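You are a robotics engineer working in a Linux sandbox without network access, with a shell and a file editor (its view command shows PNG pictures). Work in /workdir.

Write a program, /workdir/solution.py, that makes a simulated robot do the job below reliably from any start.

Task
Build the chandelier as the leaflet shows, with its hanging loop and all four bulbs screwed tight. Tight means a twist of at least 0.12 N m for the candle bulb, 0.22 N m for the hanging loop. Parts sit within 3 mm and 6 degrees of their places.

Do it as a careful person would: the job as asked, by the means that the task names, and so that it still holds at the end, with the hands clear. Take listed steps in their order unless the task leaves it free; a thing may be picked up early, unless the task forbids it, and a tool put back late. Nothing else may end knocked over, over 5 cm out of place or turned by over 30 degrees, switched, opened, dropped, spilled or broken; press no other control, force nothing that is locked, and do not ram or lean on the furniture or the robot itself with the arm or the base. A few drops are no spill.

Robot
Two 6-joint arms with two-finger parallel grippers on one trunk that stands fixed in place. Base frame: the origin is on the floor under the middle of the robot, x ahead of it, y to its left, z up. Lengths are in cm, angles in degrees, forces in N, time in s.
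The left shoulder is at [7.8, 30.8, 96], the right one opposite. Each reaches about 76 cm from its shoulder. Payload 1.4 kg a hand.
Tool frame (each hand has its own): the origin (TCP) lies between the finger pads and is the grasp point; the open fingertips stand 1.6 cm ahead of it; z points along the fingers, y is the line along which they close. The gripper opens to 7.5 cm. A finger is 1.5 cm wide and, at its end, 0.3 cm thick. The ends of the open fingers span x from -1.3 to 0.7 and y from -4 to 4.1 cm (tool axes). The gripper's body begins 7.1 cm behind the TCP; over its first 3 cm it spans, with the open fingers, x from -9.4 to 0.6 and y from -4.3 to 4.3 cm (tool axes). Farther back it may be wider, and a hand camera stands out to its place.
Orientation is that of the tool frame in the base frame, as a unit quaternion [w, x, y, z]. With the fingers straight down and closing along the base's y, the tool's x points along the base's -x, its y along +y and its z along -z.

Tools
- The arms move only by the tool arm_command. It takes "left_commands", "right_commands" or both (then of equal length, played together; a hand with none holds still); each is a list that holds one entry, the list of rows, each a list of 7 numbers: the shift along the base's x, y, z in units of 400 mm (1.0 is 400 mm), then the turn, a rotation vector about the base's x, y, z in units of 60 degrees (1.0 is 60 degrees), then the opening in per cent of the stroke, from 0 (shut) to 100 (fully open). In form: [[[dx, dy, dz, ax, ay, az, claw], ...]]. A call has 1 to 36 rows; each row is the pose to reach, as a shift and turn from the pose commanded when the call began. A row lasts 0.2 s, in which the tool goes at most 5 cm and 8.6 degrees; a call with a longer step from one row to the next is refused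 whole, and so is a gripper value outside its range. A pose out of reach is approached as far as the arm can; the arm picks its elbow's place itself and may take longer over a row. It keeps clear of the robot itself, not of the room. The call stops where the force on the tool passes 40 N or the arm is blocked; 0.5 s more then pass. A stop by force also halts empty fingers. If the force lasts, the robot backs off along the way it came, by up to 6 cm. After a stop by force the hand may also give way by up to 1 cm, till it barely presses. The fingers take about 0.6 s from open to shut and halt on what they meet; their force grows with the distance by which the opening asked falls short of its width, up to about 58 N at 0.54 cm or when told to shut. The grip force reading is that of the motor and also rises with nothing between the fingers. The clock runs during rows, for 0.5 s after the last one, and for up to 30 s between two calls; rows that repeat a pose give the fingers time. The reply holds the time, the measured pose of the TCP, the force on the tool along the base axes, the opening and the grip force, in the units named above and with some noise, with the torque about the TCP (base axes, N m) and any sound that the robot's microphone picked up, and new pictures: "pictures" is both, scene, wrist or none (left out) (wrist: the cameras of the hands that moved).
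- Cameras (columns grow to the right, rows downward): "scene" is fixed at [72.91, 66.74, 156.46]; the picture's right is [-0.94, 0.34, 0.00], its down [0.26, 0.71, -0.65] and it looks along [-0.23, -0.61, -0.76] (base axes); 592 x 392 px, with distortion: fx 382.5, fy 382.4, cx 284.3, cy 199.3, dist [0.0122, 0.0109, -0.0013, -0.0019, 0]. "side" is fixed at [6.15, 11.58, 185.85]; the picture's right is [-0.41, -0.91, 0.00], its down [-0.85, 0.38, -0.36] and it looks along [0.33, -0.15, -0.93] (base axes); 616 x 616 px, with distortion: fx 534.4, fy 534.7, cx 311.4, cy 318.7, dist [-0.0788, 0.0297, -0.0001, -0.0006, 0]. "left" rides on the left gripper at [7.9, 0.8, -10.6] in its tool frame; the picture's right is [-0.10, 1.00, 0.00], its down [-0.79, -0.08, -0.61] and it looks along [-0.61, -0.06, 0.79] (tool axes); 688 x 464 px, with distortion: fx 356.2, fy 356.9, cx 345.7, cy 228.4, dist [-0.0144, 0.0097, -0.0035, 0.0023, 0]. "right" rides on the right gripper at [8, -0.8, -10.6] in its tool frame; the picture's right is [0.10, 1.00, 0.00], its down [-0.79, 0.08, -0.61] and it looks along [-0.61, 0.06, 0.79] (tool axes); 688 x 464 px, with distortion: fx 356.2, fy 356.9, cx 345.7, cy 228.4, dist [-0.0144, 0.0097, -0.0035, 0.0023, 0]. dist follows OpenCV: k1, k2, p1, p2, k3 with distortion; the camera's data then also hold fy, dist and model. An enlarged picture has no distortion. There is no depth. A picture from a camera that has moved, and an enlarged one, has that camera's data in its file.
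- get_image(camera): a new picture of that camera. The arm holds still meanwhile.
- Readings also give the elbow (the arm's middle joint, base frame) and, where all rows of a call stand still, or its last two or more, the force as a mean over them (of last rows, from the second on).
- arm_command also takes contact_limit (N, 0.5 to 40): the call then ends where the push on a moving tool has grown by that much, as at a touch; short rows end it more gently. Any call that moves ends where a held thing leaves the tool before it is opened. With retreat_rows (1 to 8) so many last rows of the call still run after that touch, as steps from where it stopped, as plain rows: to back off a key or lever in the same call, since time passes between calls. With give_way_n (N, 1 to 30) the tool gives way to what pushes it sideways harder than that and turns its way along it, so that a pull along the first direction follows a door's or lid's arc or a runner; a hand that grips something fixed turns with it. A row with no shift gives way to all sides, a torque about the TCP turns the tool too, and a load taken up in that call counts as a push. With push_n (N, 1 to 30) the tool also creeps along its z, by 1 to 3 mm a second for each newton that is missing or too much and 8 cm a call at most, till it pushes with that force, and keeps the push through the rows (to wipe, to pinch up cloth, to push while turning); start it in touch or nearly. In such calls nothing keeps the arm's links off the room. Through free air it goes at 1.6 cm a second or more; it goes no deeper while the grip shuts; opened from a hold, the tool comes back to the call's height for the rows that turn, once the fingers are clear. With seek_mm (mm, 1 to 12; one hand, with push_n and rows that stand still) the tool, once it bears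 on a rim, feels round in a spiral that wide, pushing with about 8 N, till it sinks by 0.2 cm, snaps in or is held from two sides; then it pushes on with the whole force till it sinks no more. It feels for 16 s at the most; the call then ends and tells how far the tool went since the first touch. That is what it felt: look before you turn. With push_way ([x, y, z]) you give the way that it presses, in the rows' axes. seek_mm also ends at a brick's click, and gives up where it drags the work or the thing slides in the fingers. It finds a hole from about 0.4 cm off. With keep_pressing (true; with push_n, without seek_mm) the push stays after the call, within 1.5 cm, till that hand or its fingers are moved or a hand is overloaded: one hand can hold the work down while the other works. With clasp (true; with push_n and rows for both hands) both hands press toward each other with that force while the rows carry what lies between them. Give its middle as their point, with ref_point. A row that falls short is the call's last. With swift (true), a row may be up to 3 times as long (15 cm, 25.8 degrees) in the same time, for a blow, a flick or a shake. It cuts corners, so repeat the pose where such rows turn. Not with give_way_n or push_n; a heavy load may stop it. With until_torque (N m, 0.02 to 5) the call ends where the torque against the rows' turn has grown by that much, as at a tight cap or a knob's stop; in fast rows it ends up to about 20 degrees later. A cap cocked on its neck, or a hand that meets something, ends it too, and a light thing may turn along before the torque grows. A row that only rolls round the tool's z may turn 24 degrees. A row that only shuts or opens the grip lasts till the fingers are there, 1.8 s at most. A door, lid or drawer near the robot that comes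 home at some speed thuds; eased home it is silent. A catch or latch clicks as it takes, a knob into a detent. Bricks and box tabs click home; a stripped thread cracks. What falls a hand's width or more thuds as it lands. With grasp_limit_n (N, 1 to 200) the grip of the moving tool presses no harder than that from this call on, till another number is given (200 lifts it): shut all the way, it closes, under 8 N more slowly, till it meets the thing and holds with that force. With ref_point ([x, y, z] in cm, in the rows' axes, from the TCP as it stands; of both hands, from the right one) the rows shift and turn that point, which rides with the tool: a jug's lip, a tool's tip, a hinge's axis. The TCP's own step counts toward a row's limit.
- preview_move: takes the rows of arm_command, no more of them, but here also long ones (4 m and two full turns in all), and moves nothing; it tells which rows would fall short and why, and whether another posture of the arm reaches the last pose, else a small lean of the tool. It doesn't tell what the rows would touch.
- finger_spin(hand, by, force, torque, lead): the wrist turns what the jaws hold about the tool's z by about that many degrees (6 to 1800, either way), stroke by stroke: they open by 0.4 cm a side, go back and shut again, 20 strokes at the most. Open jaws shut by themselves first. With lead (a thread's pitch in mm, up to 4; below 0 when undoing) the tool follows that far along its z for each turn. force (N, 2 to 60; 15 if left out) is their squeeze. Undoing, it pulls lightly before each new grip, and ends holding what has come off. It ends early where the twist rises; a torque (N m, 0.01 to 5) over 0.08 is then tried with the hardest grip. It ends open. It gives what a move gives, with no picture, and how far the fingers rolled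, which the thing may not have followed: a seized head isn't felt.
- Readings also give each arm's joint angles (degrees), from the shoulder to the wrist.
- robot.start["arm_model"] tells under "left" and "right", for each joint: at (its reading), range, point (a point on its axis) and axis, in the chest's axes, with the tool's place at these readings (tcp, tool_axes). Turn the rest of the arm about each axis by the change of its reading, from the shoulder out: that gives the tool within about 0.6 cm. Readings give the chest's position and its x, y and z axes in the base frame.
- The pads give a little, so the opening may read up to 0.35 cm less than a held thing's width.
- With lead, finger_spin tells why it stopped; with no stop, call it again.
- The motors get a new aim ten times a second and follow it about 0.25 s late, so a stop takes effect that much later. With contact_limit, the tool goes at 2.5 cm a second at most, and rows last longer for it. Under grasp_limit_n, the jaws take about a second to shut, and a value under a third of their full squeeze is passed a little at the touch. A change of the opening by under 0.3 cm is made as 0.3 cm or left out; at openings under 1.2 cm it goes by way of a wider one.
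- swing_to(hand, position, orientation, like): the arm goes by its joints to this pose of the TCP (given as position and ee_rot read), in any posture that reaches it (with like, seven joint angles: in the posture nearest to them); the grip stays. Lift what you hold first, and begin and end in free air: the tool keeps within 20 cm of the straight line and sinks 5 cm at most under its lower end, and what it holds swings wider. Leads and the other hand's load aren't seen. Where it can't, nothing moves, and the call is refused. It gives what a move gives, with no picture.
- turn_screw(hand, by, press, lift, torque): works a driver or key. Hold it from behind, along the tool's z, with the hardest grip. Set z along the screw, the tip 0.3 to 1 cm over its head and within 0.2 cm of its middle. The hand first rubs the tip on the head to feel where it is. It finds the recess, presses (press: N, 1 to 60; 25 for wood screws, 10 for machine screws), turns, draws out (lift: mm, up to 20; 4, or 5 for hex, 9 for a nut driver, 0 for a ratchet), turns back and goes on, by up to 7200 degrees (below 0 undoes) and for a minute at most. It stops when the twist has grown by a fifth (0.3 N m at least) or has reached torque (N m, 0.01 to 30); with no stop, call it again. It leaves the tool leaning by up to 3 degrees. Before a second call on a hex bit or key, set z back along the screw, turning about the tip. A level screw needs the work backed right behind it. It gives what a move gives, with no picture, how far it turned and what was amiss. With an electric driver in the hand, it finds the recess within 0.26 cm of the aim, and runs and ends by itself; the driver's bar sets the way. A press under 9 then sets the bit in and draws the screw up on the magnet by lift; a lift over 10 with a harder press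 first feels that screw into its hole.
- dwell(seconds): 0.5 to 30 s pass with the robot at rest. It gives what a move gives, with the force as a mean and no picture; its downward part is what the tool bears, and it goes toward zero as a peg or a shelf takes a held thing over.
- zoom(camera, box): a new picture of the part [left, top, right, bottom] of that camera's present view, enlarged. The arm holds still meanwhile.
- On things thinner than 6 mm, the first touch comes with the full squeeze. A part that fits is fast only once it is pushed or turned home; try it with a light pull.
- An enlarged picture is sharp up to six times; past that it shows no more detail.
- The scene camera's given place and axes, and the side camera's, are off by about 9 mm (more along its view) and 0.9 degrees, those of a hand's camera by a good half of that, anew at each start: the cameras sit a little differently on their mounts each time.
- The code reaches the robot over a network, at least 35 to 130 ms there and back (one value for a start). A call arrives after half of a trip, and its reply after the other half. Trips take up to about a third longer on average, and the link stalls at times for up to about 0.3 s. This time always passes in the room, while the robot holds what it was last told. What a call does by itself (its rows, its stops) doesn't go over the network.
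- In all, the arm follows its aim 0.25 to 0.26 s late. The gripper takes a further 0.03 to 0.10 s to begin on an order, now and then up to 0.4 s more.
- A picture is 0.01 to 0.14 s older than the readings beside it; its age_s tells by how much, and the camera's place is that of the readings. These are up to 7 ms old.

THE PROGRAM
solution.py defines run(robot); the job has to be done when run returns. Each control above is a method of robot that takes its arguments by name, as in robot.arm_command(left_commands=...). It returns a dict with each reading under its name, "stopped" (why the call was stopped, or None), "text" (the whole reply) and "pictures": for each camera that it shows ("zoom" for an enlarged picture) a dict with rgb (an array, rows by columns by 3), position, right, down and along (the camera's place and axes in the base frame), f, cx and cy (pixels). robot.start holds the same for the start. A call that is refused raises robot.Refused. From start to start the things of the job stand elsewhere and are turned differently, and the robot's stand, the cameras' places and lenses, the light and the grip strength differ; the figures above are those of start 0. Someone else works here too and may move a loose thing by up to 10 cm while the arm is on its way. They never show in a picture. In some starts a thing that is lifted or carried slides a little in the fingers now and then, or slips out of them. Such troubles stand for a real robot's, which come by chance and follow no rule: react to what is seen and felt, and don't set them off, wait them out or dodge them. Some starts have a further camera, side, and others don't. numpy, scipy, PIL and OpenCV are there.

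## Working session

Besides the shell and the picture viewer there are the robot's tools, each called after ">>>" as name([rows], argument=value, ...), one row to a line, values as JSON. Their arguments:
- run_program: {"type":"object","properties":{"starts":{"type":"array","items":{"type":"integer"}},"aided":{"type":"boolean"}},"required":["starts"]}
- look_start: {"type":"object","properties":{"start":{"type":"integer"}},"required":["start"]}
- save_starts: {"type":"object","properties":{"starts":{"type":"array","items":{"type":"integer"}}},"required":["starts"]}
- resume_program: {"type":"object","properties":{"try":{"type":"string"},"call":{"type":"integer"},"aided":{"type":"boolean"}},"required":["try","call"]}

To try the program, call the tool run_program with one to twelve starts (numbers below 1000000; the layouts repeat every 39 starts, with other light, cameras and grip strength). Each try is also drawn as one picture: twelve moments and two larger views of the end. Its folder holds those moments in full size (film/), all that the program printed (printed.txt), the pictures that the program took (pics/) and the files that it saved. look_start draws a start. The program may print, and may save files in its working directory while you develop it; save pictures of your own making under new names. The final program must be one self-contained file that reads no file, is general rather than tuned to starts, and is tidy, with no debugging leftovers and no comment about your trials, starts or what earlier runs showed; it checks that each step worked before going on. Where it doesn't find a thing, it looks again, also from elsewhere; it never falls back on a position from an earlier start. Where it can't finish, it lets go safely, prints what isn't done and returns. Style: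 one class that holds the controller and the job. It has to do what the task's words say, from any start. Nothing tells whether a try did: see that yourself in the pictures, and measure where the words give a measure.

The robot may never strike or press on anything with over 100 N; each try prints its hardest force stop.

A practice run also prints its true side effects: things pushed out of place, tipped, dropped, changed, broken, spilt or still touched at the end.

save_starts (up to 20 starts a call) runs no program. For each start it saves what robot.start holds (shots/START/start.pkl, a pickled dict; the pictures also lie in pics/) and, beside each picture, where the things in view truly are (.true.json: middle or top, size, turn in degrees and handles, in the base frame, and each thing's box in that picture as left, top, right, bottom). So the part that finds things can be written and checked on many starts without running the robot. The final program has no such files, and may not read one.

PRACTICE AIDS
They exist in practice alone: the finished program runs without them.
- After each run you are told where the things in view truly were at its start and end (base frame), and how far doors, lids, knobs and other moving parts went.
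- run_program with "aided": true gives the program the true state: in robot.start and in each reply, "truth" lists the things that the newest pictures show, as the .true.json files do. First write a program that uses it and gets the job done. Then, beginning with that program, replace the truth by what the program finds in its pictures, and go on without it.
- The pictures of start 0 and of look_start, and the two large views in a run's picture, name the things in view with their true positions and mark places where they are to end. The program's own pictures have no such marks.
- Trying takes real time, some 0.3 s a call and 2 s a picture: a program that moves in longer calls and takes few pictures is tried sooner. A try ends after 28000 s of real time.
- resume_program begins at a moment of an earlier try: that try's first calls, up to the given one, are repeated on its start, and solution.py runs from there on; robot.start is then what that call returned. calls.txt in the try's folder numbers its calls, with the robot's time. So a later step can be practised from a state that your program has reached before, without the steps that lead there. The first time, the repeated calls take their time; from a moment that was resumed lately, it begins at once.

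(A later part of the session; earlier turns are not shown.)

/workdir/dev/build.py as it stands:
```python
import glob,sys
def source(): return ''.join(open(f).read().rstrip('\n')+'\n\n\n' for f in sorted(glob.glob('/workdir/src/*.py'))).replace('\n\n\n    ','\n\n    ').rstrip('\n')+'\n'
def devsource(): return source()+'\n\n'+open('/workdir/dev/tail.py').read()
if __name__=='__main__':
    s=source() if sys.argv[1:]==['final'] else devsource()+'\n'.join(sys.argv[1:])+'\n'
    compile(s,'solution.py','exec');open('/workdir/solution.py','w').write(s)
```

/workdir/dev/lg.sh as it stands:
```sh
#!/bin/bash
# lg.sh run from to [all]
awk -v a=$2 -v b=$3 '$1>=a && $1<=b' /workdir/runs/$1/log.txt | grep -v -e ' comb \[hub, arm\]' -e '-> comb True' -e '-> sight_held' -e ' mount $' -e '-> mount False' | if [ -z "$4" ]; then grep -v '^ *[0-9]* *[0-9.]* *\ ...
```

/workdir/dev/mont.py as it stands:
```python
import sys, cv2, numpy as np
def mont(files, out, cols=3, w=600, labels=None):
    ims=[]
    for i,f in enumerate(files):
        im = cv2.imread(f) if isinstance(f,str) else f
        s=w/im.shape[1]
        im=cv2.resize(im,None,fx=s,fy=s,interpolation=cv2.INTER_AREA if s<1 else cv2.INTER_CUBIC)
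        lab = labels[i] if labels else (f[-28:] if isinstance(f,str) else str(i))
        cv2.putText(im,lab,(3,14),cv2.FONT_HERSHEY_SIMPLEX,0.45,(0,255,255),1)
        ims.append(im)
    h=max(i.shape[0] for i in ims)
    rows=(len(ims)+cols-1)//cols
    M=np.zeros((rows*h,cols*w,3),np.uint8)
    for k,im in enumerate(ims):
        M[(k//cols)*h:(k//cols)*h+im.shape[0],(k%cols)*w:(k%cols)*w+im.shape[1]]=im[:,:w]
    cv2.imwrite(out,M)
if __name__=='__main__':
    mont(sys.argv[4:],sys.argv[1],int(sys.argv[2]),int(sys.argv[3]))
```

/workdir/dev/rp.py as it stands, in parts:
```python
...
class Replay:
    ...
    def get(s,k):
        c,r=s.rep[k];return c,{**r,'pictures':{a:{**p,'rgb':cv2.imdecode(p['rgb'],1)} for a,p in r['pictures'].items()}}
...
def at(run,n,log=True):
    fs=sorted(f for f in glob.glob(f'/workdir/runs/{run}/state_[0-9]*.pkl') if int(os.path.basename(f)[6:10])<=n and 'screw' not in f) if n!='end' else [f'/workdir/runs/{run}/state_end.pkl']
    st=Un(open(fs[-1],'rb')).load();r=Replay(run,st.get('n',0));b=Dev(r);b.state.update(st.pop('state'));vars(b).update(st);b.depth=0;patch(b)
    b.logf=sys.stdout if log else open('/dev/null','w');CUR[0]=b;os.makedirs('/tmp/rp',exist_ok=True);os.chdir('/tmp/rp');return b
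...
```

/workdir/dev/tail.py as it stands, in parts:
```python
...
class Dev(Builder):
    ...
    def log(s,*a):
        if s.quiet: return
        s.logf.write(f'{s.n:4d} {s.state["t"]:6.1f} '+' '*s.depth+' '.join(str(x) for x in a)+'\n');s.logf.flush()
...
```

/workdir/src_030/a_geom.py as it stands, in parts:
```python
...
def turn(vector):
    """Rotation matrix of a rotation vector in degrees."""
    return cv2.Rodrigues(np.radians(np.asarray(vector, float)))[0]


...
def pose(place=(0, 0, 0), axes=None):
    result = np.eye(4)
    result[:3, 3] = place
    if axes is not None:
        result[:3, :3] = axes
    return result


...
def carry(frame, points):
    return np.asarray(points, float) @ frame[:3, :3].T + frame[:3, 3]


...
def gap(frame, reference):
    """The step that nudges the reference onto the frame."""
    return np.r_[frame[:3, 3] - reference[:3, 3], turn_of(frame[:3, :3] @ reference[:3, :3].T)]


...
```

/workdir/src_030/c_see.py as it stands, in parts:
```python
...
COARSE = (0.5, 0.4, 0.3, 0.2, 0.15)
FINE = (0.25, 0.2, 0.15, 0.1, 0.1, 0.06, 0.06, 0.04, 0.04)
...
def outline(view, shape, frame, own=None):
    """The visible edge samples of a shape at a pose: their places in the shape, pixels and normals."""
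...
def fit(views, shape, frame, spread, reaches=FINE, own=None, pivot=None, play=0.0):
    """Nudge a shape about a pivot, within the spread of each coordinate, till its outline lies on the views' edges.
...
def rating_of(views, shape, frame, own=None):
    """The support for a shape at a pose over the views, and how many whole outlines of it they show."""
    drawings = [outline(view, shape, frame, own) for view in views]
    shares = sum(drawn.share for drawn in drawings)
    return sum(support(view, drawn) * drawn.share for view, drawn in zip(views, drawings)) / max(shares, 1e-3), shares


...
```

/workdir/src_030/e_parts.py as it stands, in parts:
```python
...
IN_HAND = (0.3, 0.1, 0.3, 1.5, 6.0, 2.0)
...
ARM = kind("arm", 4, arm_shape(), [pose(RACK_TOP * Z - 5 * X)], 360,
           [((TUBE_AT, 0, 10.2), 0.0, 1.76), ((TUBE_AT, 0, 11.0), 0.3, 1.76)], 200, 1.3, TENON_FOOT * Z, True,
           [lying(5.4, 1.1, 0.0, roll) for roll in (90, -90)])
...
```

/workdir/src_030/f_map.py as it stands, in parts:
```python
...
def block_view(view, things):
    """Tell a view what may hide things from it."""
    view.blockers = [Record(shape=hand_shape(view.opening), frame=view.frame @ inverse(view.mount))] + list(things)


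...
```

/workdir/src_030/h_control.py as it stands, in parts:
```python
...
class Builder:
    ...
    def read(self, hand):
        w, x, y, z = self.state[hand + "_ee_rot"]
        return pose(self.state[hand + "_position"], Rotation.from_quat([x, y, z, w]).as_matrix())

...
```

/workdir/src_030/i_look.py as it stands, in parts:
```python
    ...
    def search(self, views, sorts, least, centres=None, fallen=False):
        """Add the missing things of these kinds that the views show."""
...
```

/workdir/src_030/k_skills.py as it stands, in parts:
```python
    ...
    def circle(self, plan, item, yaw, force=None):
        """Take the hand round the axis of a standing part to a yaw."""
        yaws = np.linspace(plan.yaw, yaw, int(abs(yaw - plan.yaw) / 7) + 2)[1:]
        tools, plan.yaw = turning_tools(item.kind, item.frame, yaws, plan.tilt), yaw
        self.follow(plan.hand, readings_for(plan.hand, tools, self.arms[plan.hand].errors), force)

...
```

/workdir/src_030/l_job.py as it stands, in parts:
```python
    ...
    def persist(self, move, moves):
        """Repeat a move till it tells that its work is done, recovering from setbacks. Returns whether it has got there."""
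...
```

```bash
cd /workdir/dev; cat > sk.py <<'E'
import sys,glob,re
import numpy as np
for d in sorted(sum((glob.glob(f'/workdir/runs/{a}_*') for a in sys.argv[1:]),[])):
    L=open(d+'/log.txt').read().split('\n');cur=None;state=0
    for l in L:
        w=l.split()
        if len(w)<3: continue
        m=re.search(r'-> choose \{cost=\S+ item=(\w+)@.*hand=(\w).* tilt (\d+) yaw (\S+)>',l)
        if m: hand=m[2]+m[3]
        if w[2]=='feel_socket':
            if state: print(out,'FAIL')
            out=f'{d[-11:]} {w[0]} {hand}';state=1;tips=[]
        elif state==1 and w[2]=='tip':
            t=[round(float(v)*100) for v in re.findall(r'-?\d+\.\d*',l.split('tip')[1])];tips.append(t)
            if not press: out=out.split(' rim')[0]+f' rim {t[0]},{t[1]},{t[2]} |';rim=t[2]
            else: out+=f' {t[0]},{t[1]},({rim-t[2]})'
        elif w[2]=='.': press='F[' in l and (state==1 and (len(tips)>0) and not re.search(r'F\[-0\.  -0\.  -1\.2\]',l))
        elif state and w[2]=='!': out+=' !'+' '.join(w[3:])[:24]
        elif '-> feel_socket' in l: state=2;out+=' OK'
        elif state==2 and w[2]=='fit' and w[3]=='height_of': out+=f' r{w[4]}'
        elif state==2 and ('-> height_of' in l or '-> inspect' in l or 'PRINT' in l or w[2]=='screw'): print(out,w[-1]);state=0
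E
python sk.py 030 029 028
```

```text
028_start42 564 r45 rim -8,36,-36 | OK r0.48 0.88
028_start42 635 r60 rim 26,-20,-69 | OK r0.70 0.90
028_start42 717 r45 rim 33,-14,-76 | OK r0.11 r0.49 0.61
028_start42 793 r60 rim -10,26,-48 | FAIL
028_start42 801 r60 rim -9,-5,-63 | OK r0.72 0.78
029_start10 625 l45 rim 25,20,-38 | OK r0.53 0.93
029_start10 697 r60 rim 27,-25,-42 | OK r0.52 0.86
029_start10 770 r82 rim 9,-49,-2 | 13,-16,(2) 22,22,(10) 7,37,(44) !stopped in row 3 (right  OK one.
029_start10 799 r82 rim 2,20,-24 | FAIL
029_start10 810 r82 rim -76,-53,-130 | FAIL
029_start10 821 r82 rim -111,-26,-214 | FAIL
029_start10 833 r82 rim 9,-17,-22 | FAIL
029_start10 846 r82 rim 31,13,-23 | FAIL
029_start10 877 r82 rim -76,-65,-229 | FAIL
029_start10 889 r82 rim -50,-36,-145 | OK r0.05 46.2
030_start20 569 l45 rim 17,41,9 | 1,3,(-1) 3,-14,(3) -1,-37,(15) 1,-52,(25) -8,-45,(65) OK r0.51 0.81
030_start20 645 r45 rim 24,-34,8 | 3,-11,(27) 10,-11,(56) OK r0.44 0.88
030_start20 717 r60 rim -11,-62,-18 | -8,-23,(41) 7,-33,(61) OK r0.68 0.72
030_start20 789 l45 rim -10,61,8 | -11,-23,(14) -2,-12,(33) 8,-13,(65) OK r0.45 0.45
030_start21 577 r45 rim 21,-55,2 | -10,-7,(32) 8,-24,(60) OK r0.40 0.79
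030_start21 650 r60 rim -24,-36,-10 | 3,-24,(38) -5,3,(56) OK r0.69 0.73
030_start21 724 l68 rim 10,73,4 | -17,-18,(22) -13,-6,(37) 1,5,(55) OK r0.56 0.46
030_start21 808 r82 rim -23,-50,-19 | -7,-10,(3) 11,-5,(32) 26,-26,(60) OK r0.61 0.69
030_start22 557 r75 rim 9,-51,8 | -14,-10,(3) -14,4,(34) -10,18,(60) OK r0.59 0.81
030_start22 641 r45 rim 17,-46,5 | 4,8,(41) 19,-7,(56) OK r0.45 0.74
030_start22 729 r60 rim -41,-3,-12 | 8,-9,(36) 24,16,(47) OK r0.37 0.97
030_start24 584 r45 rim 19,-39,2 | -3,-13,(7) -24,3,(34) -37,14,(46) OK r0.47 1.03
030_start24 657 l45 rim -8,41,0 | -8,5,(19) -3,-4,(21) -2,-12,(28) -5,-34,(58) OK r0.56 0.61
030_start24 732 l52 rim 15,40,6 | -2,9,(41) 18,22,(62) OK r0.54 0.94
030_start24 818 r60 rim 2,-48,-39 | -5,-40,(-1) -22,-23,(2) -34,-9,(1) -40,0,(2) -25,-14,(12) FAIL
030_start24 830 r60 rim -3,67,-7 | 26,26,(-10) 15,24,(1) 17,-5,(-2) 17,-28,(2) -4,10,(4) FAIL
030_start24 846 r60 rim 14,-38,-9 | -3,-5,(40) 31,-41,(50) OK r0.73 0.92
030_start25 573 l45 rim 9,65,-8 | -3,11,(0) 6,-1,(20) 3,-23,(29) 13,-9,(65) OK r0.58 0.59
030_start25 649 r45 rim 29,-41,-10 | 4,-8,(30) 20,-12,(57) OK r0.45 0.76
030_start25 719 r60 rim 29,-45,-14 | -21,16,(13) 4,-3,(37) 26,-13,(52) OK r0.71 0.96
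030_start25 801 r60 rim -21,-56,-23 | -8,-2,(35) 13,-21,(64) OK r0.69 0.78
030_start27 603 l45 rim 12,40,4 | 0,10,(19) 2,-3,(23) 12,10,(58) OK r0.58 0.98
030_start27 677 r45 rim 27,-31,11 | 4,-9,(-2) -15,9,(37) 3,0,(57) OK r0.47 0.97
030_start27 752 r60 rim 23,-41,-8 | -5,-2,(12) -15,7,(42) 13,-16,(58) OK r0.63 0.93
030_start27 825 r68 rim -9,-44,-8 | -2,-14,(2) -4,3,(34) 22,-10,(60) OK r0.76 0.59
030_start29 661 r45 rim 5,-46,3 | 0,-10,(0) -1,13,(27) 14,4,(62) OK r0.46 0.87
030_start29 733 l45 rim 24,47,8 | 9,4,(4) 1,-11,(29) 18,-6,(63) OK r0.63 0.98
030_start29 806 r75 rim 0,-59,-9 | -4,-4,(0) 13,1,(30) 32,-17,(63) OK r0.60 0.72
030_start29 886 r60 rim 14,-71,-8 | -35,-8,(10) -4,10,(18) -9,13,(6) -13,21,(5) -9,14,(70) OK r0.01 r0.48 0.91
030_start30 525 l45 rim 6,40,10 | 6,4,(10) 4,-12,(19) 6,-23,(30) !stopped in row 3 (left h 7,-81,(57) FAIL
030_start30 537 l45 rim -2,-73,14 | 13,-27,(4) 4,28,(44) 28,52,(35) FAIL
030_start30 547 l45 rim -4,50,11 | -18,3,(39) -12,-17,(60) OK r0.49 0.41
030_start30 632 r68 rim 27,-53,12 | -5,1,(16) -6,3,(43) 18,-16,(64) OK r0.58 0.98
030_start30 705 r68 rim 10,-46,-41 | 11,-29,(4) 5,-9,(3) 1,4,(3) 4,46,(3) 15,60,(24) FAIL
030_start30 717 r68 rim 11,77,0 | 15,25,(2) -12,-14,(35) -18,-12,(45) OK r0.78 0.66
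030_start30 793 r75 rim -5,-50,-36 | -11,-41,(25) 5,-36,(45) OK r0.61 0.82
030_start31 539 r52 rim 20,-36,13 | -13,8,(35) 4,29,(47) OK r0.50 0.78
030_start31 613 r60 rim 16,-31,9 | -2,-3,(38) 14,-23,(58) OK r0.44 0.83
030_start31 689 r82 rim -3,-45,2 | -9,3,(17) 5,6,(40) 33,3,(53) OK r0.64 0.88
030_start31 763 r60 rim 37,-53,-13 | -3,-2,(31) 11,37,(37) OK !None heard: thud r0.24 r0.04 r0.05 r0.12 90.25]
```

```bash
cd /workdir; python dev/mont.py /tmp/m.png 1 1376 runs/030_start31/v0766_aim_at.jpg; python dev/mont.py /tmp/m2.png 2 688 runs/030_start31/v0779_height_of.jpg runs/030_start31/v0781_height_of.jpg;  python dev/mont.py /tmp/m.png 1 1376 /tmp/m.png /tmp/m2.png
```

```text
(no output)
```

View /tmp/m.png

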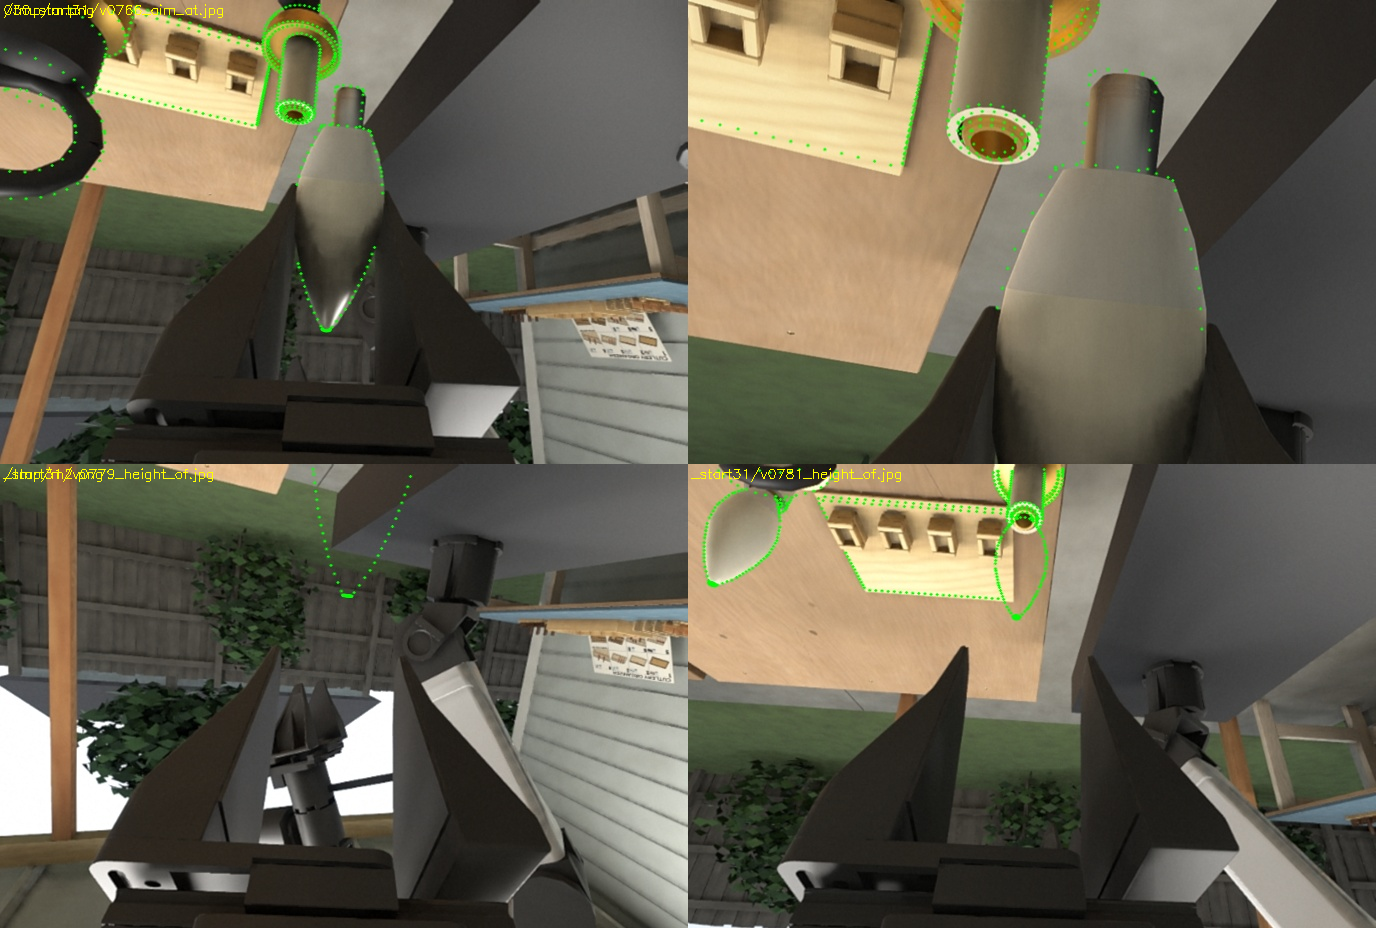

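```bash
cd /workdir/dev; W=200 ./lg.sh 030_start28 118 180 all | head -150
```

```text
 118 284.3 . l 1 [29.32 22.6 85.4] miss [.05 .02 .03 -.12 -.13 .22] F[-. -. -.5] [6. -1. -1.] op 1.73 tip [.08 .03 -.08]
 119 285.3 -> grip 2.94 
 120 287.1 . l 6 [29.23 22.65 90.23] miss [.08 .12 .04 -.1 -.22 .1] [-. -1. -2.] op 2.94
 120 287.1 finish
 120 287.1 inspect
 121 287.1 fit sight_base .64 share .88 [.04 .06 .04 .03 -.17 .11]
 121 287.1 fit height_of .61 share .93 [.04 -.05 -.11 .01 -.13 .1]
 121 287.1 -> height_of -.11 
 121 287.1 -> inspect -.11 cpu .5
 121 287.1 mount
 121 287.1 -> choose {cost=0.73 item=arm@[28.42 36.01 80.7] seat=seat:arm-90 hand=left grasp=<[9.6 . 10.2] tilt 0 yaw 105> opening=4.16 drop=0.00 yaw=0.00} 
 121 287.1 take
 122 290.6 . l 10 [28.48 40.62 89.63] miss [.08 -.02 .02 -.09 .29 .16] [-3. -2. -2.] op 4.13
 123 290.6 -> sight_loose True arm@[28.4 35.96 80.65] .7 
 124 292.4 . l 5 [28.37 40.58 86.34] miss [-. -.02 .09 .1 -.02 .19] [-. -1. 2.] op 4.13
 125 294.1 . l 6 [28.31 40.55 84.8] miss [-.08 -.02 .05 .1 -.03 .23] [1. -1. 2.] op 4.13
 126 295.1 -> grip 1.67 
 127 297.2 . l 8 [28.33 40.49 92.39] miss [.13 -.12 -.11 -.09 -.21 -.01] [3. 1. -3.] op 1.67 tip [-3.32 17.44 8.1]
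 127 297.2 insert
 128 304.8 . l 31 [35.05 -1.44 87.95] miss [-.17 .39 -.32 .54 .49 -.16] [-3. 4. -1.] op 1.67 tip [1.05 -5.26 3.75]
 128 304.8 feel_in
 130 304.8 fit sight_held .68 share 1.49 [-.22 -.06 -.07 .12 -.4 -.24]
 130 304.8 fit sight_base .68 share .62 [-.04 -.01 -.01 -.12 .1 .73]
 130 304.8 fit sight_base .68 share .62 [-.04 -.01 -.01 -.12 .1 .73]
 130 304.8 -> aim_at <[33.07 7.6 74.] tilt 0 yaw -76> cpu .8
 131 307.6 . l 6 [35.27 -2.45 86.45] miss [.05 -.17 .1 -.15 .15 -.33] [-1. 2. -1.] op 1.67 tip [.11 -.07 1.07]
 133 307.6 fit sight_held .61 share 1.52 [.01 . .01 -.01 -.01 .06]
 133 307.6 fit sight_base .70 share .62 [-.08 .07 .01 -.14 .03 .11]
 133 307.6 fit sight_base .70 share .62 [-.07 .05 .03 -.01 .18 .03]
 133 307.6 -> aim_at <[33.01 7.66 74.03] tilt 0 yaw -76> cpu .8
 134 310.1 . l 5 [35.11 -2.26 86.01] miss [-.04 -.03 .12 -.13 .05 -.48] [3. -2. -2.] op 1.67 tip [.16 .19 .6]
 135 312.1 . l 7 [35.02 -2.31 85.6] miss [-.13 -.08 .4 .11 -.02 -.22] F[-. -. -1.2] [1. -2. 3.] op 1.67 tip [.04 .16 .22]
 135 312.1 tip [.04 .16 .22]
 136 315.8 . l 16 [35.54 -1.69 85.35] miss [-. -.12 -.21 -.3 -. .25] F[-. -. -1.2] [. -1. -3.] op 1.67 tip [.07 -.04 -.96]
 136 315.8 tip [.07 -.04 -.96]
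 136 315.8 -> feel_in <[33.07 7.62 74.03] tilt 0 yaw -76> cpu 1.9
 136 315.8 lower
 136 315.8 tip [. . 1.1]
 136 315.8 rock
 136 315.8 tip [. . 1.1]
 137 320.4 . l 20 [35.62 -1.65 84.2] miss [-.1 -.13 -.01 -.41 -.04 .14] F[-. -. -2.5] [-1. 3. 1.] op 1.67 tip [-.11 -.19 -.08]
 137 320.4 tip [-.11 -.19 -.08]
 137 320.4 tip [-.11 -.19 -.08]
 137 320.4 -> lower True 
 138 321.3 . l 1 [35.6 -1.64 84.22] miss [-.07 -.04 .02 .22 .05 -.11] F[-. -. -.5] [-3. 4. -1.] op 1.67 tip [-.1 -.11 -.02]
 139 322.3 -> grip 2.97 
 140 324.1 . l 6 [35.71 -1.65 89.04] miss [.06 -.01 .01 .16 -.18 .09] [. 1. -2.] op 2.97
 140 324.1 finish
 140 324.1 inspect
 141 324.1 fit sight_base .66 share .35 [.04 -.05 -.03 -.06 .03 .2]
 141 324.1 fit sight_base .65 share .35 [.03 -.03 -.04 -.08 -.02 .22]
 141 324.1 fit height_of .62 share .93 [-.01 .01 -.05 -.19 -.1 .46]
 141 324.1 -> height_of -.05 
 141 324.1 -> inspect -.05 
 141 324.1 mount
 141 324.1 -> choose {cost=6.82 item=arm@[38.82 36.06 80.7] seat=seat:arm180 hand=left grasp=<[9.54 -.1 11.28] tilt 23 yaw 60> opening=4.16 drop=0.00 yaw=0.00} 
 141 324.1 take
 142 329.5 . l 21 [38.86 40.68 90.71] miss [-.03 .05 .03 .24 .01 -.05] [-4. . -1.] op 4.19
 143 329.5 -> sight_loose True arm@[38.74 36.03 80.7] .82 
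 144 331.4 . l 5 [38.78 40.57 87.39] miss [-.04 -.13 .01 -.12 .01 .1] [3. 1. 2.] op 4.19
 145 333.2 . l 6 [38.71 40.62 85.87] miss [-.13 -.03 -.02 .09 .46 .03] [-4. -. 2.] op 4.19
 146 334.2 -> grip 1.73 
 147 336.1 . l 7 [39. 40.62 92.84] miss [.23 -. -.12 .11 -.37 -.17] [. -. -4.] op 1.73 tip [5.95 23.44 7.5]
 147 336.1 insert
 148 343.1 . l 26 [20.12 7.47 89.38] miss [-.03 .03 .04 .59 .24 -.04] [4. -4. -1.] op 1.73 tip [-3.7 2.46 4.08]
 148 343.1 feel_in
 150 343.1 fit sight_held .67 share 1.14 [.05 -.08 -.09 .47 .13 -.01]
 150 343.1 fit sight_base .60 share .86 [.3 . . -.32 -.01 .23]
 150 343.1 -> aim_at <[29.69 9.76 74.02] tilt 0 yaw -165> cpu .7
 151 345.3 . l 4 [20.98 8.21 89.04] miss [.1 .06 . .32 -.27 .17] [. -2. 1.] op 1.73 tip [.11 .04 1.05]
 153 345.3 fit sight_held .64 share 1.14 [. .01 -.03 .07 .04 -.12]
 153 345.3 fit sight_base .58 share .84 [-.08 -.14 -.07 .05 .16 -.14]
 153 345.3 -> aim_at <[29.64 9.65 73.94] tilt 0 yaw -165> cpu .7
 154 347.7 . l 5 [20.82 8.11 88.44] miss [.03 .09 -. .27 .21 .17] [-. -. -1.] op 1.73 tip [-.24 -.16 .47]
 155 349.5 . l 6 [20.9 8.05 87.66] miss [.02 -.02 -.07 .27 .07 .2] F[-. -. -1.2] [1. 1. 1.] op 1.73 tip [-.12 -.15 -.28]
 155 349.5 tip [-.12 -.15 -.28]
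 156 353.2 . l 16 [20.33 7.48 86.22] miss [-. .28 -.26 1.13 -.08 .54] F[. . -1.2] [1. 2. -.] op 1.73 tip [-.02 .56 -.9]
 156 353.2 tip [-.02 .56 -.9]
 157 354.8 . l 5 [20.34 7.55 89.29] miss [.01 .06 -.08 -.06 -.39 .13] [. 1. -4.] op 1.73 tip [.15 .75 2.24]
 157 354.8 feel_in
 159 354.8 fit sight_held .55 share 1.26 [.33 -.07 .13 -.37 -.29 1.05]
 159 354.8 fit sight_base .59 share .89 [-.02 .04 -.01 -.26 -.03 -.27]
 159 354.8 -> aim_at <[29.61 9.68 73.99] tilt 0 yaw -165> cpu .6
 160 357.0 . l 4 [20.79 8.45 88.92] miss [-.1 .1 -.07 .36 .41 .05] [-3. -1. 1.] op 1.73 tip [-.3 -.04 .88]
 162 357.0 fit sight_held .50 share 1.44 [-.2 -.12 -.46 -.54 -5.59 1.11]
 162 357.0 fit sight_base .61 share .83 [-.03 .01 .01 -.07 .04 .23]
 162 357.0 -> aim_at <[29.59 9.7 74.01] tilt 0 yaw -165> cpu .7
 163 359.2 . l 4 [21.06 8.72 88.84] miss [.09 -.12 .33 -.15 -.19 -.17] [-1. -. 2.] op 1.73 tip [-.01 -.39 .85]
 164 361.4 . l 8 [20.83 8.63 88.19] miss [-.16 -.21 .38 -1.33 .13 -.66] F[-. -. -1.2] [-. -. 4.] op 1.7 tip [-.3 -.77 .15]
 164 361.4 tip [-.3 -.77 .15]
 165 362.7 . l 4 [21. 8.75 88.51] miss [.01 -.09 -.01 -.35 .11 -.08] [. . -4.] op 1.7 tip [-.14 -.38 .47]
 166 364.5 . l 6 [21.07 8.81 88.04] miss [.11 -.02 .23 -.03 -.01 .22] F[-. -. -1.2] [-1. -. 4.] op 1.7 tip [-.03 -.21 .02]
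 166 364.5 tip [-.03 -.21 .02]
 167 368.3 . l 16 [20.82 7.85 86.96] miss [.34 -.14 .34 -.5 -1.31 .09] F[. . -1.2] [-1. 1. 3.] op 1.7 tip [.45 -.32 -.19]
 167 368.3 tip [.45 -.32 -.19]
 168 369.6 . l 4 [20.87 7.86 89.29] miss [.17 .08 -.09 .34 -.18 .06] [. -2. -2.] op 1.7 tip [.74 -.07 2.17]
 168 369.6 feel_in
 170 369.6 fit sight_held .21 share 1.31 [-.42 -.06 -.84 -.44 -7.09 .91]
 170 369.6 fit sight_held .27 share 1.25 [1.73 .03 6.77 -.44 39.72 -.06]
 170 369.6 -> aim_at SETBACK the arm does not sit in the hand as it should cpu .8
 170 369.6 -> feel_in SETBACK the arm does not sit in the hand as it should cpu .9
 170 369.6 -> insert SETBACK the arm does not sit in the hand as it should cpu 5.4
 170 369.6 -> mount SETBACK the arm does not sit in the hand as it should cpu 5.9
 170 369.6 PRINT Setback: the arm does not sit in the hand as it should.
 171 371.4 -> grip 1.70 
 171 371.4 set_down
 172 378.3 . l 26 [38.74 40.5 89.76] miss [-.11 -.1 -.12 .13 .21 -.17] [-1. -1. -3.] op 1.7 tip [8.89 21.05 2.9]
 173 378.3 fit sight_held .29 share .63 [-.41 -.01 -.18 -.27 .14 .24]
 173 378.3 fit sight_held .36 share .41 [-.09 .14 4.2 .83 25.73 -.9]
 174 380.2 . l 4 [38.82 40.55 87.8] miss [-.01 -.14 -.09 -.1 .64 -.11] [-2. -2. -.] op 1.7 tip [11.61 19.59 2.77]
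 174 380.2 rock
 174 380.2 tip [2.47 -1.77 4.24]
 174 380.2 -> rock SETBACK the left arm cannot reach its aim 
 174 380.2 -> set_down SETBACK the left arm cannot reach its aim cpu 1.7
 174 380.2 PRINT Setback: the left arm cannot reach its aim.
 175 380.9 -> grip 1.70 
 176 382.3 . l 4 [38.89 40.55 89.82] miss [.08 .02 .07 -.04 -.13 .02] [1. . -3.] op 1.7 tip [2.56 -1.66 6.28]
 176 382.3 set_down
 177 383.0 . l 1 [38.89 40.58 89.91] miss [.04 -.01 .03 .04 .23 .08] [8. . -1.] op 1.7 tip [2.61 -1.62 6.34]
 178 383.0 fit sight_held .47 share .41 [.72 -.09 1.23 .63 6.56 .11]
 179 384.6 . l 4 [38.81 40.58 87.91] miss [-.02 -.07 .03 .12 .09 .04] [-1. -. .] op 1.7 tip [1.68 -1.25 3.52]
 179 384.6 rock
 179 384.6 tip [1.68 -1.25 3.52]
 179 384.6 -> rock SETBACK the left arm cannot reach its aim 
 179 384.6 -> set_down SETBACK the left arm cannot reach its aim 
 179 384.6 PRINT Setback: the left arm cannot reach its aim.
 180 385.4 -> grip 1.70 
```

```bash
cd /workdir/dev; cat > t8.py <<'E'
from rp import *
R=Replay('030_start28',0)
for n in (149,158,161,169,173,178):
    c,r=R.get(n);p=list(r['pictures'].values())[0];cv2.imwrite(f'/tmp/p{n}.png',p['rgb'][:,:,::-1])
E
PYTHONPATH=$PYTHONPATH:. python t8.py; cd ..; python dev/mont.py /tmp/m.png 2 688 /tmp/p149.png /tmp/p158.png /tmp/p161.png /tmp/p169.png /tmp/p173.png /tmp/p178.png
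```

```text
(no output)
```

View /tmp/m.png

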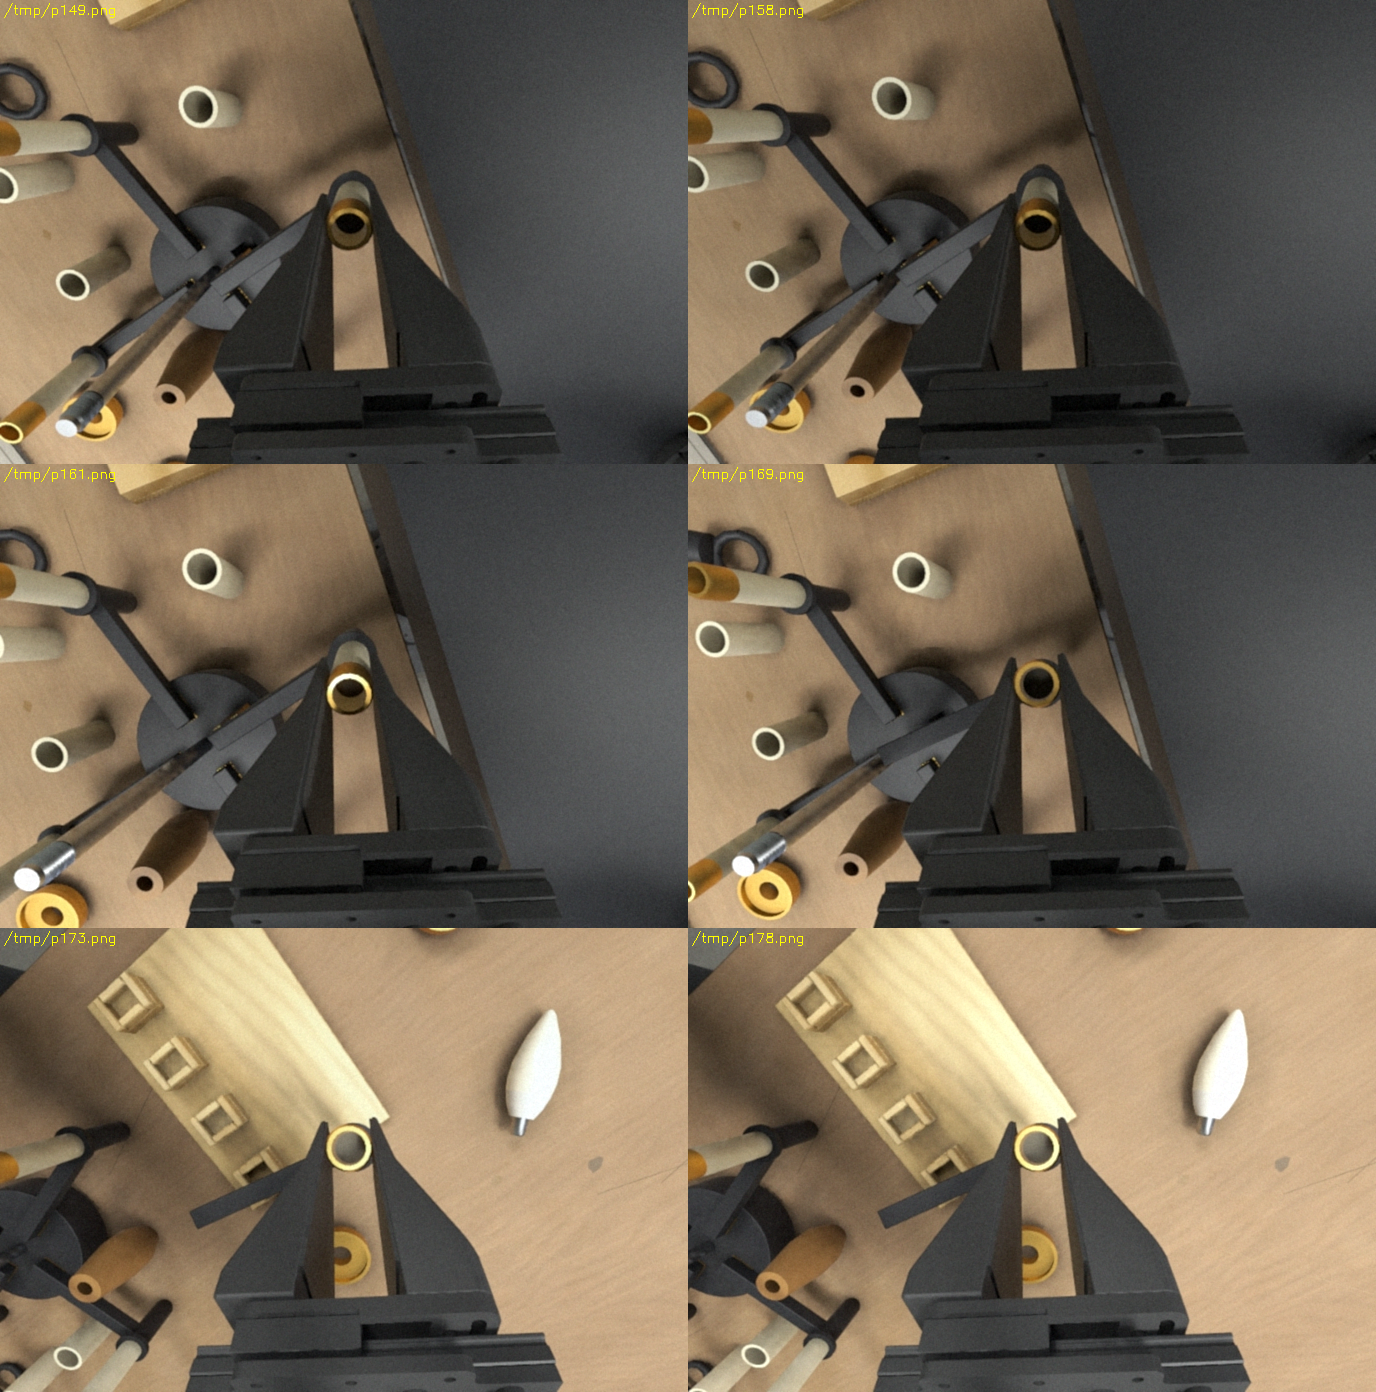

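```bash
cd /workdir/dev; cat > t9.py <<'E'
from rp import *
import rp
rp.dump_state=lambda *a:None
b=at('030_start28',141,False)
orig=Dev.sight_held;D=[]
def sh(s,hand,views):
    arm=s.arms[hand];D.append((s.n,arm.held.copy(),[Record(**{**vars(v),'frame':v.mount,'blockers':[],'maps':{}}) for v in views]))
    return orig(s,hand,views)
Dev.sight_held=sh
try: b.persist(functools.partial(b.mount,b.steps[0]),3)
except EOFError as e: print(e)
import builtins
h0=D[0][1];grip=np.array(ARM.grips[0][0],float);ims=[]
for n,h,inner in D:
    for v in inner: block_view(v,[])
    res=[];t0=time.time()
    pivot=carry(h0,grip)
    for ang in range(-40,41,8):
      for sl in (0,.8):
        f=pose(pivot,turn(Y*ang))@pose(-pivot)@h0@pose(-sl*Z)
        f=fit(inner,ARM.shape,f,IN_HAND,COARSE,pivot=grip,play=1.0)
        f=fit(inner,ARM.shape,f,IN_HAND,FINE,pivot=grip)
        r,s=rating_of(inner,ARM.shape,f);res.append((r*s,r,s,ang,sl,f))
    res.sort(key=lambda x:-x[0]);print(n,time.time()-t0)
    for x in res[:5]: print('   %.2f r%.2f s%.2f %d %.1f'%x[:5],gap(x[5]@pose(grip),h0@pose(grip)),carry(x[5],ARM.tip))
    v=inner[-1];d=outline(v,ARM.shape,res[0][5]);im=v.rgb[:,:,::-1].copy()
    for p in d.pixels: cv2.circle(im,tuple(np.round(p*16).astype(int)),20,(0,255,0),-1,cv2.LINE_AA,4)
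    cv2.imwrite(f'/tmp/h{n}.png',im)
E
PYTHONPATH=$PYTHONPATH:. timeout 200 python t9.py 2>&1 | head -60;  cd ..; python dev/mont.py /tmp/m.png 2 688 /tmp/h153.png /tmp/h159.png /tmp/h162.png /tmp/h170.png
```

```text
Setback: the arm does not sit in the hand as it should.
Setback: the left arm cannot reach its aim.
Setback: the left arm cannot reach its aim.
150 1.9555835723876953
   0.80 r0.61 s1.30 -8 0.8 [ 0.02  0.03  1.01  0.98 -5.71  0.11] [-8.77 -8.38  7.2 ]
   0.76 r0.66 s1.15 0 0.8 [-0.3  -0.06  0.48  0.73  0.71 -0.86] [-8.59 -8.32  7.62]
   0.74 r0.55 s1.35 -8 0.0 [ 0.41  0.03  0.31  0.76 -5.82  0.14] [-8.39 -8.36  6.52]
   0.74 r0.66 s1.12 0 0.0 [ 0.06 -0.02 -0.08  0.67  0.04 -0.62] [-8.26 -8.3   6.97]
   0.40 r0.34 s1.16 8 0.0 [-0.27 -0.04 -0.34  0.35  5.58 -1.53] [-8.1  -8.18  7.49]
153 1.93644380569458
   0.78 r0.69 s1.13 0 0.0 [-0.02 -0.03  0.05  0.61  0.26 -0.56] [-8.31 -8.32  7.13]
   0.76 r0.58 s1.31 -8 0.8 [ 0.07  0.04  0.91  0.93 -5.77  0.18] [-8.71 -8.37  7.1 ]
   0.75 r0.65 s1.15 0 0.8 [-0.31 -0.06  0.5   0.7   0.75 -0.89] [-8.6  -8.31  7.64]
   0.73 r0.55 s1.34 -8 0.0 [ 0.39  0.03  0.37  0.65 -5.98  0.16] [-8.43 -8.36  6.58]
   0.45 r0.40 s1.12 8 0.0 [-0.22  0.01 -0.31  1.03  4.65 -1.03] [-8.09 -8.27  7.3 ]
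159 1.9814350605010986
   0.81 r0.59 s1.37 -8 0.8 [ 0.2   0.04  1.08 -0.21 -5.31  1.93] [-8.3  -8.5   7.52]
   0.71 r0.56 s1.26 0 0.8 [-0.15 -0.01  0.79  0.44  0.47  0.69] [-8.24 -8.45  7.93]
   0.69 r0.56 s1.23 8 0.8 [-0.38 -0.03  0.64  0.35  3.82  0.62] [-8.11 -8.44  8.23]
   0.69 r0.56 s1.23 0 0.0 [ 0.1  -0.02  0.27 -0.05  0.77  0.53] [-7.98 -8.38  7.52]
   0.59 r0.49 s1.21 8 0.0 [-0.07 -0.05 -0.21 -0.33  5.01  0.66] [-7.64 -8.4   7.63]
162 1.8884892463684082
   0.73 r0.59 s1.24 8 0.8 [-0.32 -0.06  0.48 -0.12  3.87  0.65] [-8.03 -8.43  8.14]
   0.66 r0.53 s1.23 0 0.0 [ 0.11 -0.06  0.18 -0.6   0.89  0.42] [-7.97 -8.35  7.53]
   0.65 r0.52 s1.26 0 0.8 [-0.17 -0.02  0.82  0.27  0.49  0.69] [-8.25 -8.44  7.99]
   0.58 r0.48 s1.22 8 0.0 [-0.06 -0.06 -0.25 -0.46  5.14  0.62] [-7.62 -8.38  7.63]
   0.46 r0.59 s0.77 -16 0.8 [ -0.99  -0.01   0.43  -0.16 -13.47   0.06] [-10.44  -8.3    5.6 ]
170 1.953571081161499
   0.53 r0.49 s1.08 -8 0.0 [ -0.23  -0.02   0.21  -0.56 -10.37   0.55] [-9.38 -8.34  5.93]
   0.51 r0.45 s1.14 -8 0.8 [ -0.73  -0.09   0.53  -0.42 -11.03   1.29] [-9.82 -8.54  6.15]
   0.42 r0.62 s0.68 -16 0.8 [ -0.49  -0.02   0.52   0.21 -13.83  -0.19] [-10.01  -8.31   5.58]
   0.33 r0.26 s1.26 0 0.0 [ 0.23 -0.01  0.25 -0.    0.   -0.41] [-8.07 -8.25  7.39]
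   0.33 r0.44 s0.76 -24 0.0 [ -0.34   0.02  -0.05  -0.18 -19.63  -1.2 ] [-10.37  -8.08   4.1 ]
173 1.0397207736968994
   0.28 r0.50 s0.56 -8 0.0 [ -0.26  -0.09  -0.15  -0.74 -11.44   1.43] [-9.37 -8.53  5.45]
   0.27 r0.51 s0.54 -8 0.8 [ -0.7   -0.07   0.51  -0.64 -11.2    1.5 ] [-9.78 -8.52  6.13]
   0.24 r0.62 s0.39 -24 0.0 [ -0.08  -0.02  -0.11   0.49 -16.08  -1.61] [-9.94 -8.11  4.53]
   0.24 r0.64 s0.37 -16 0.8 [ -0.58  -0.02   0.61   0.14 -13.14   0.25] [-9.98 -8.37  5.8 ]
   0.20 r0.49 s0.41 -16 0.0 [ -0.1   -0.04  -0.03   0.62 -13.34   0.79] [-9.43 -8.51  5.07]
178 1.0031461715698242
   0.29 r0.52 s0.54 -8 0.0 [ -0.06  -0.02  -0.03  -0.78 -10.22   0.64] [-9.19 -8.33  5.74]
   0.27 r0.50 s0.54 -8 0.8 [ -0.7   -0.06   0.5   -0.64 -11.23   1.43] [-9.79 -8.51  6.11]
   0.24 r0.66 s0.36 -16 0.8 [ -0.6   -0.01   0.65   0.46 -13.23  -0.9 ] [-10.16  -8.22   5.76]
   0.23 r0.59 s0.39 -24 0.0 [ -0.1   -0.02  -0.09   0.1  -16.19  -1.17] [-9.91 -8.15  4.59]
   0.20 r0.52 s0.39 -24 0.8 [ -0.8    0.01   0.59  -0.56 -19.25  -0.4 ] [-10.71  -8.18   4.88]
```

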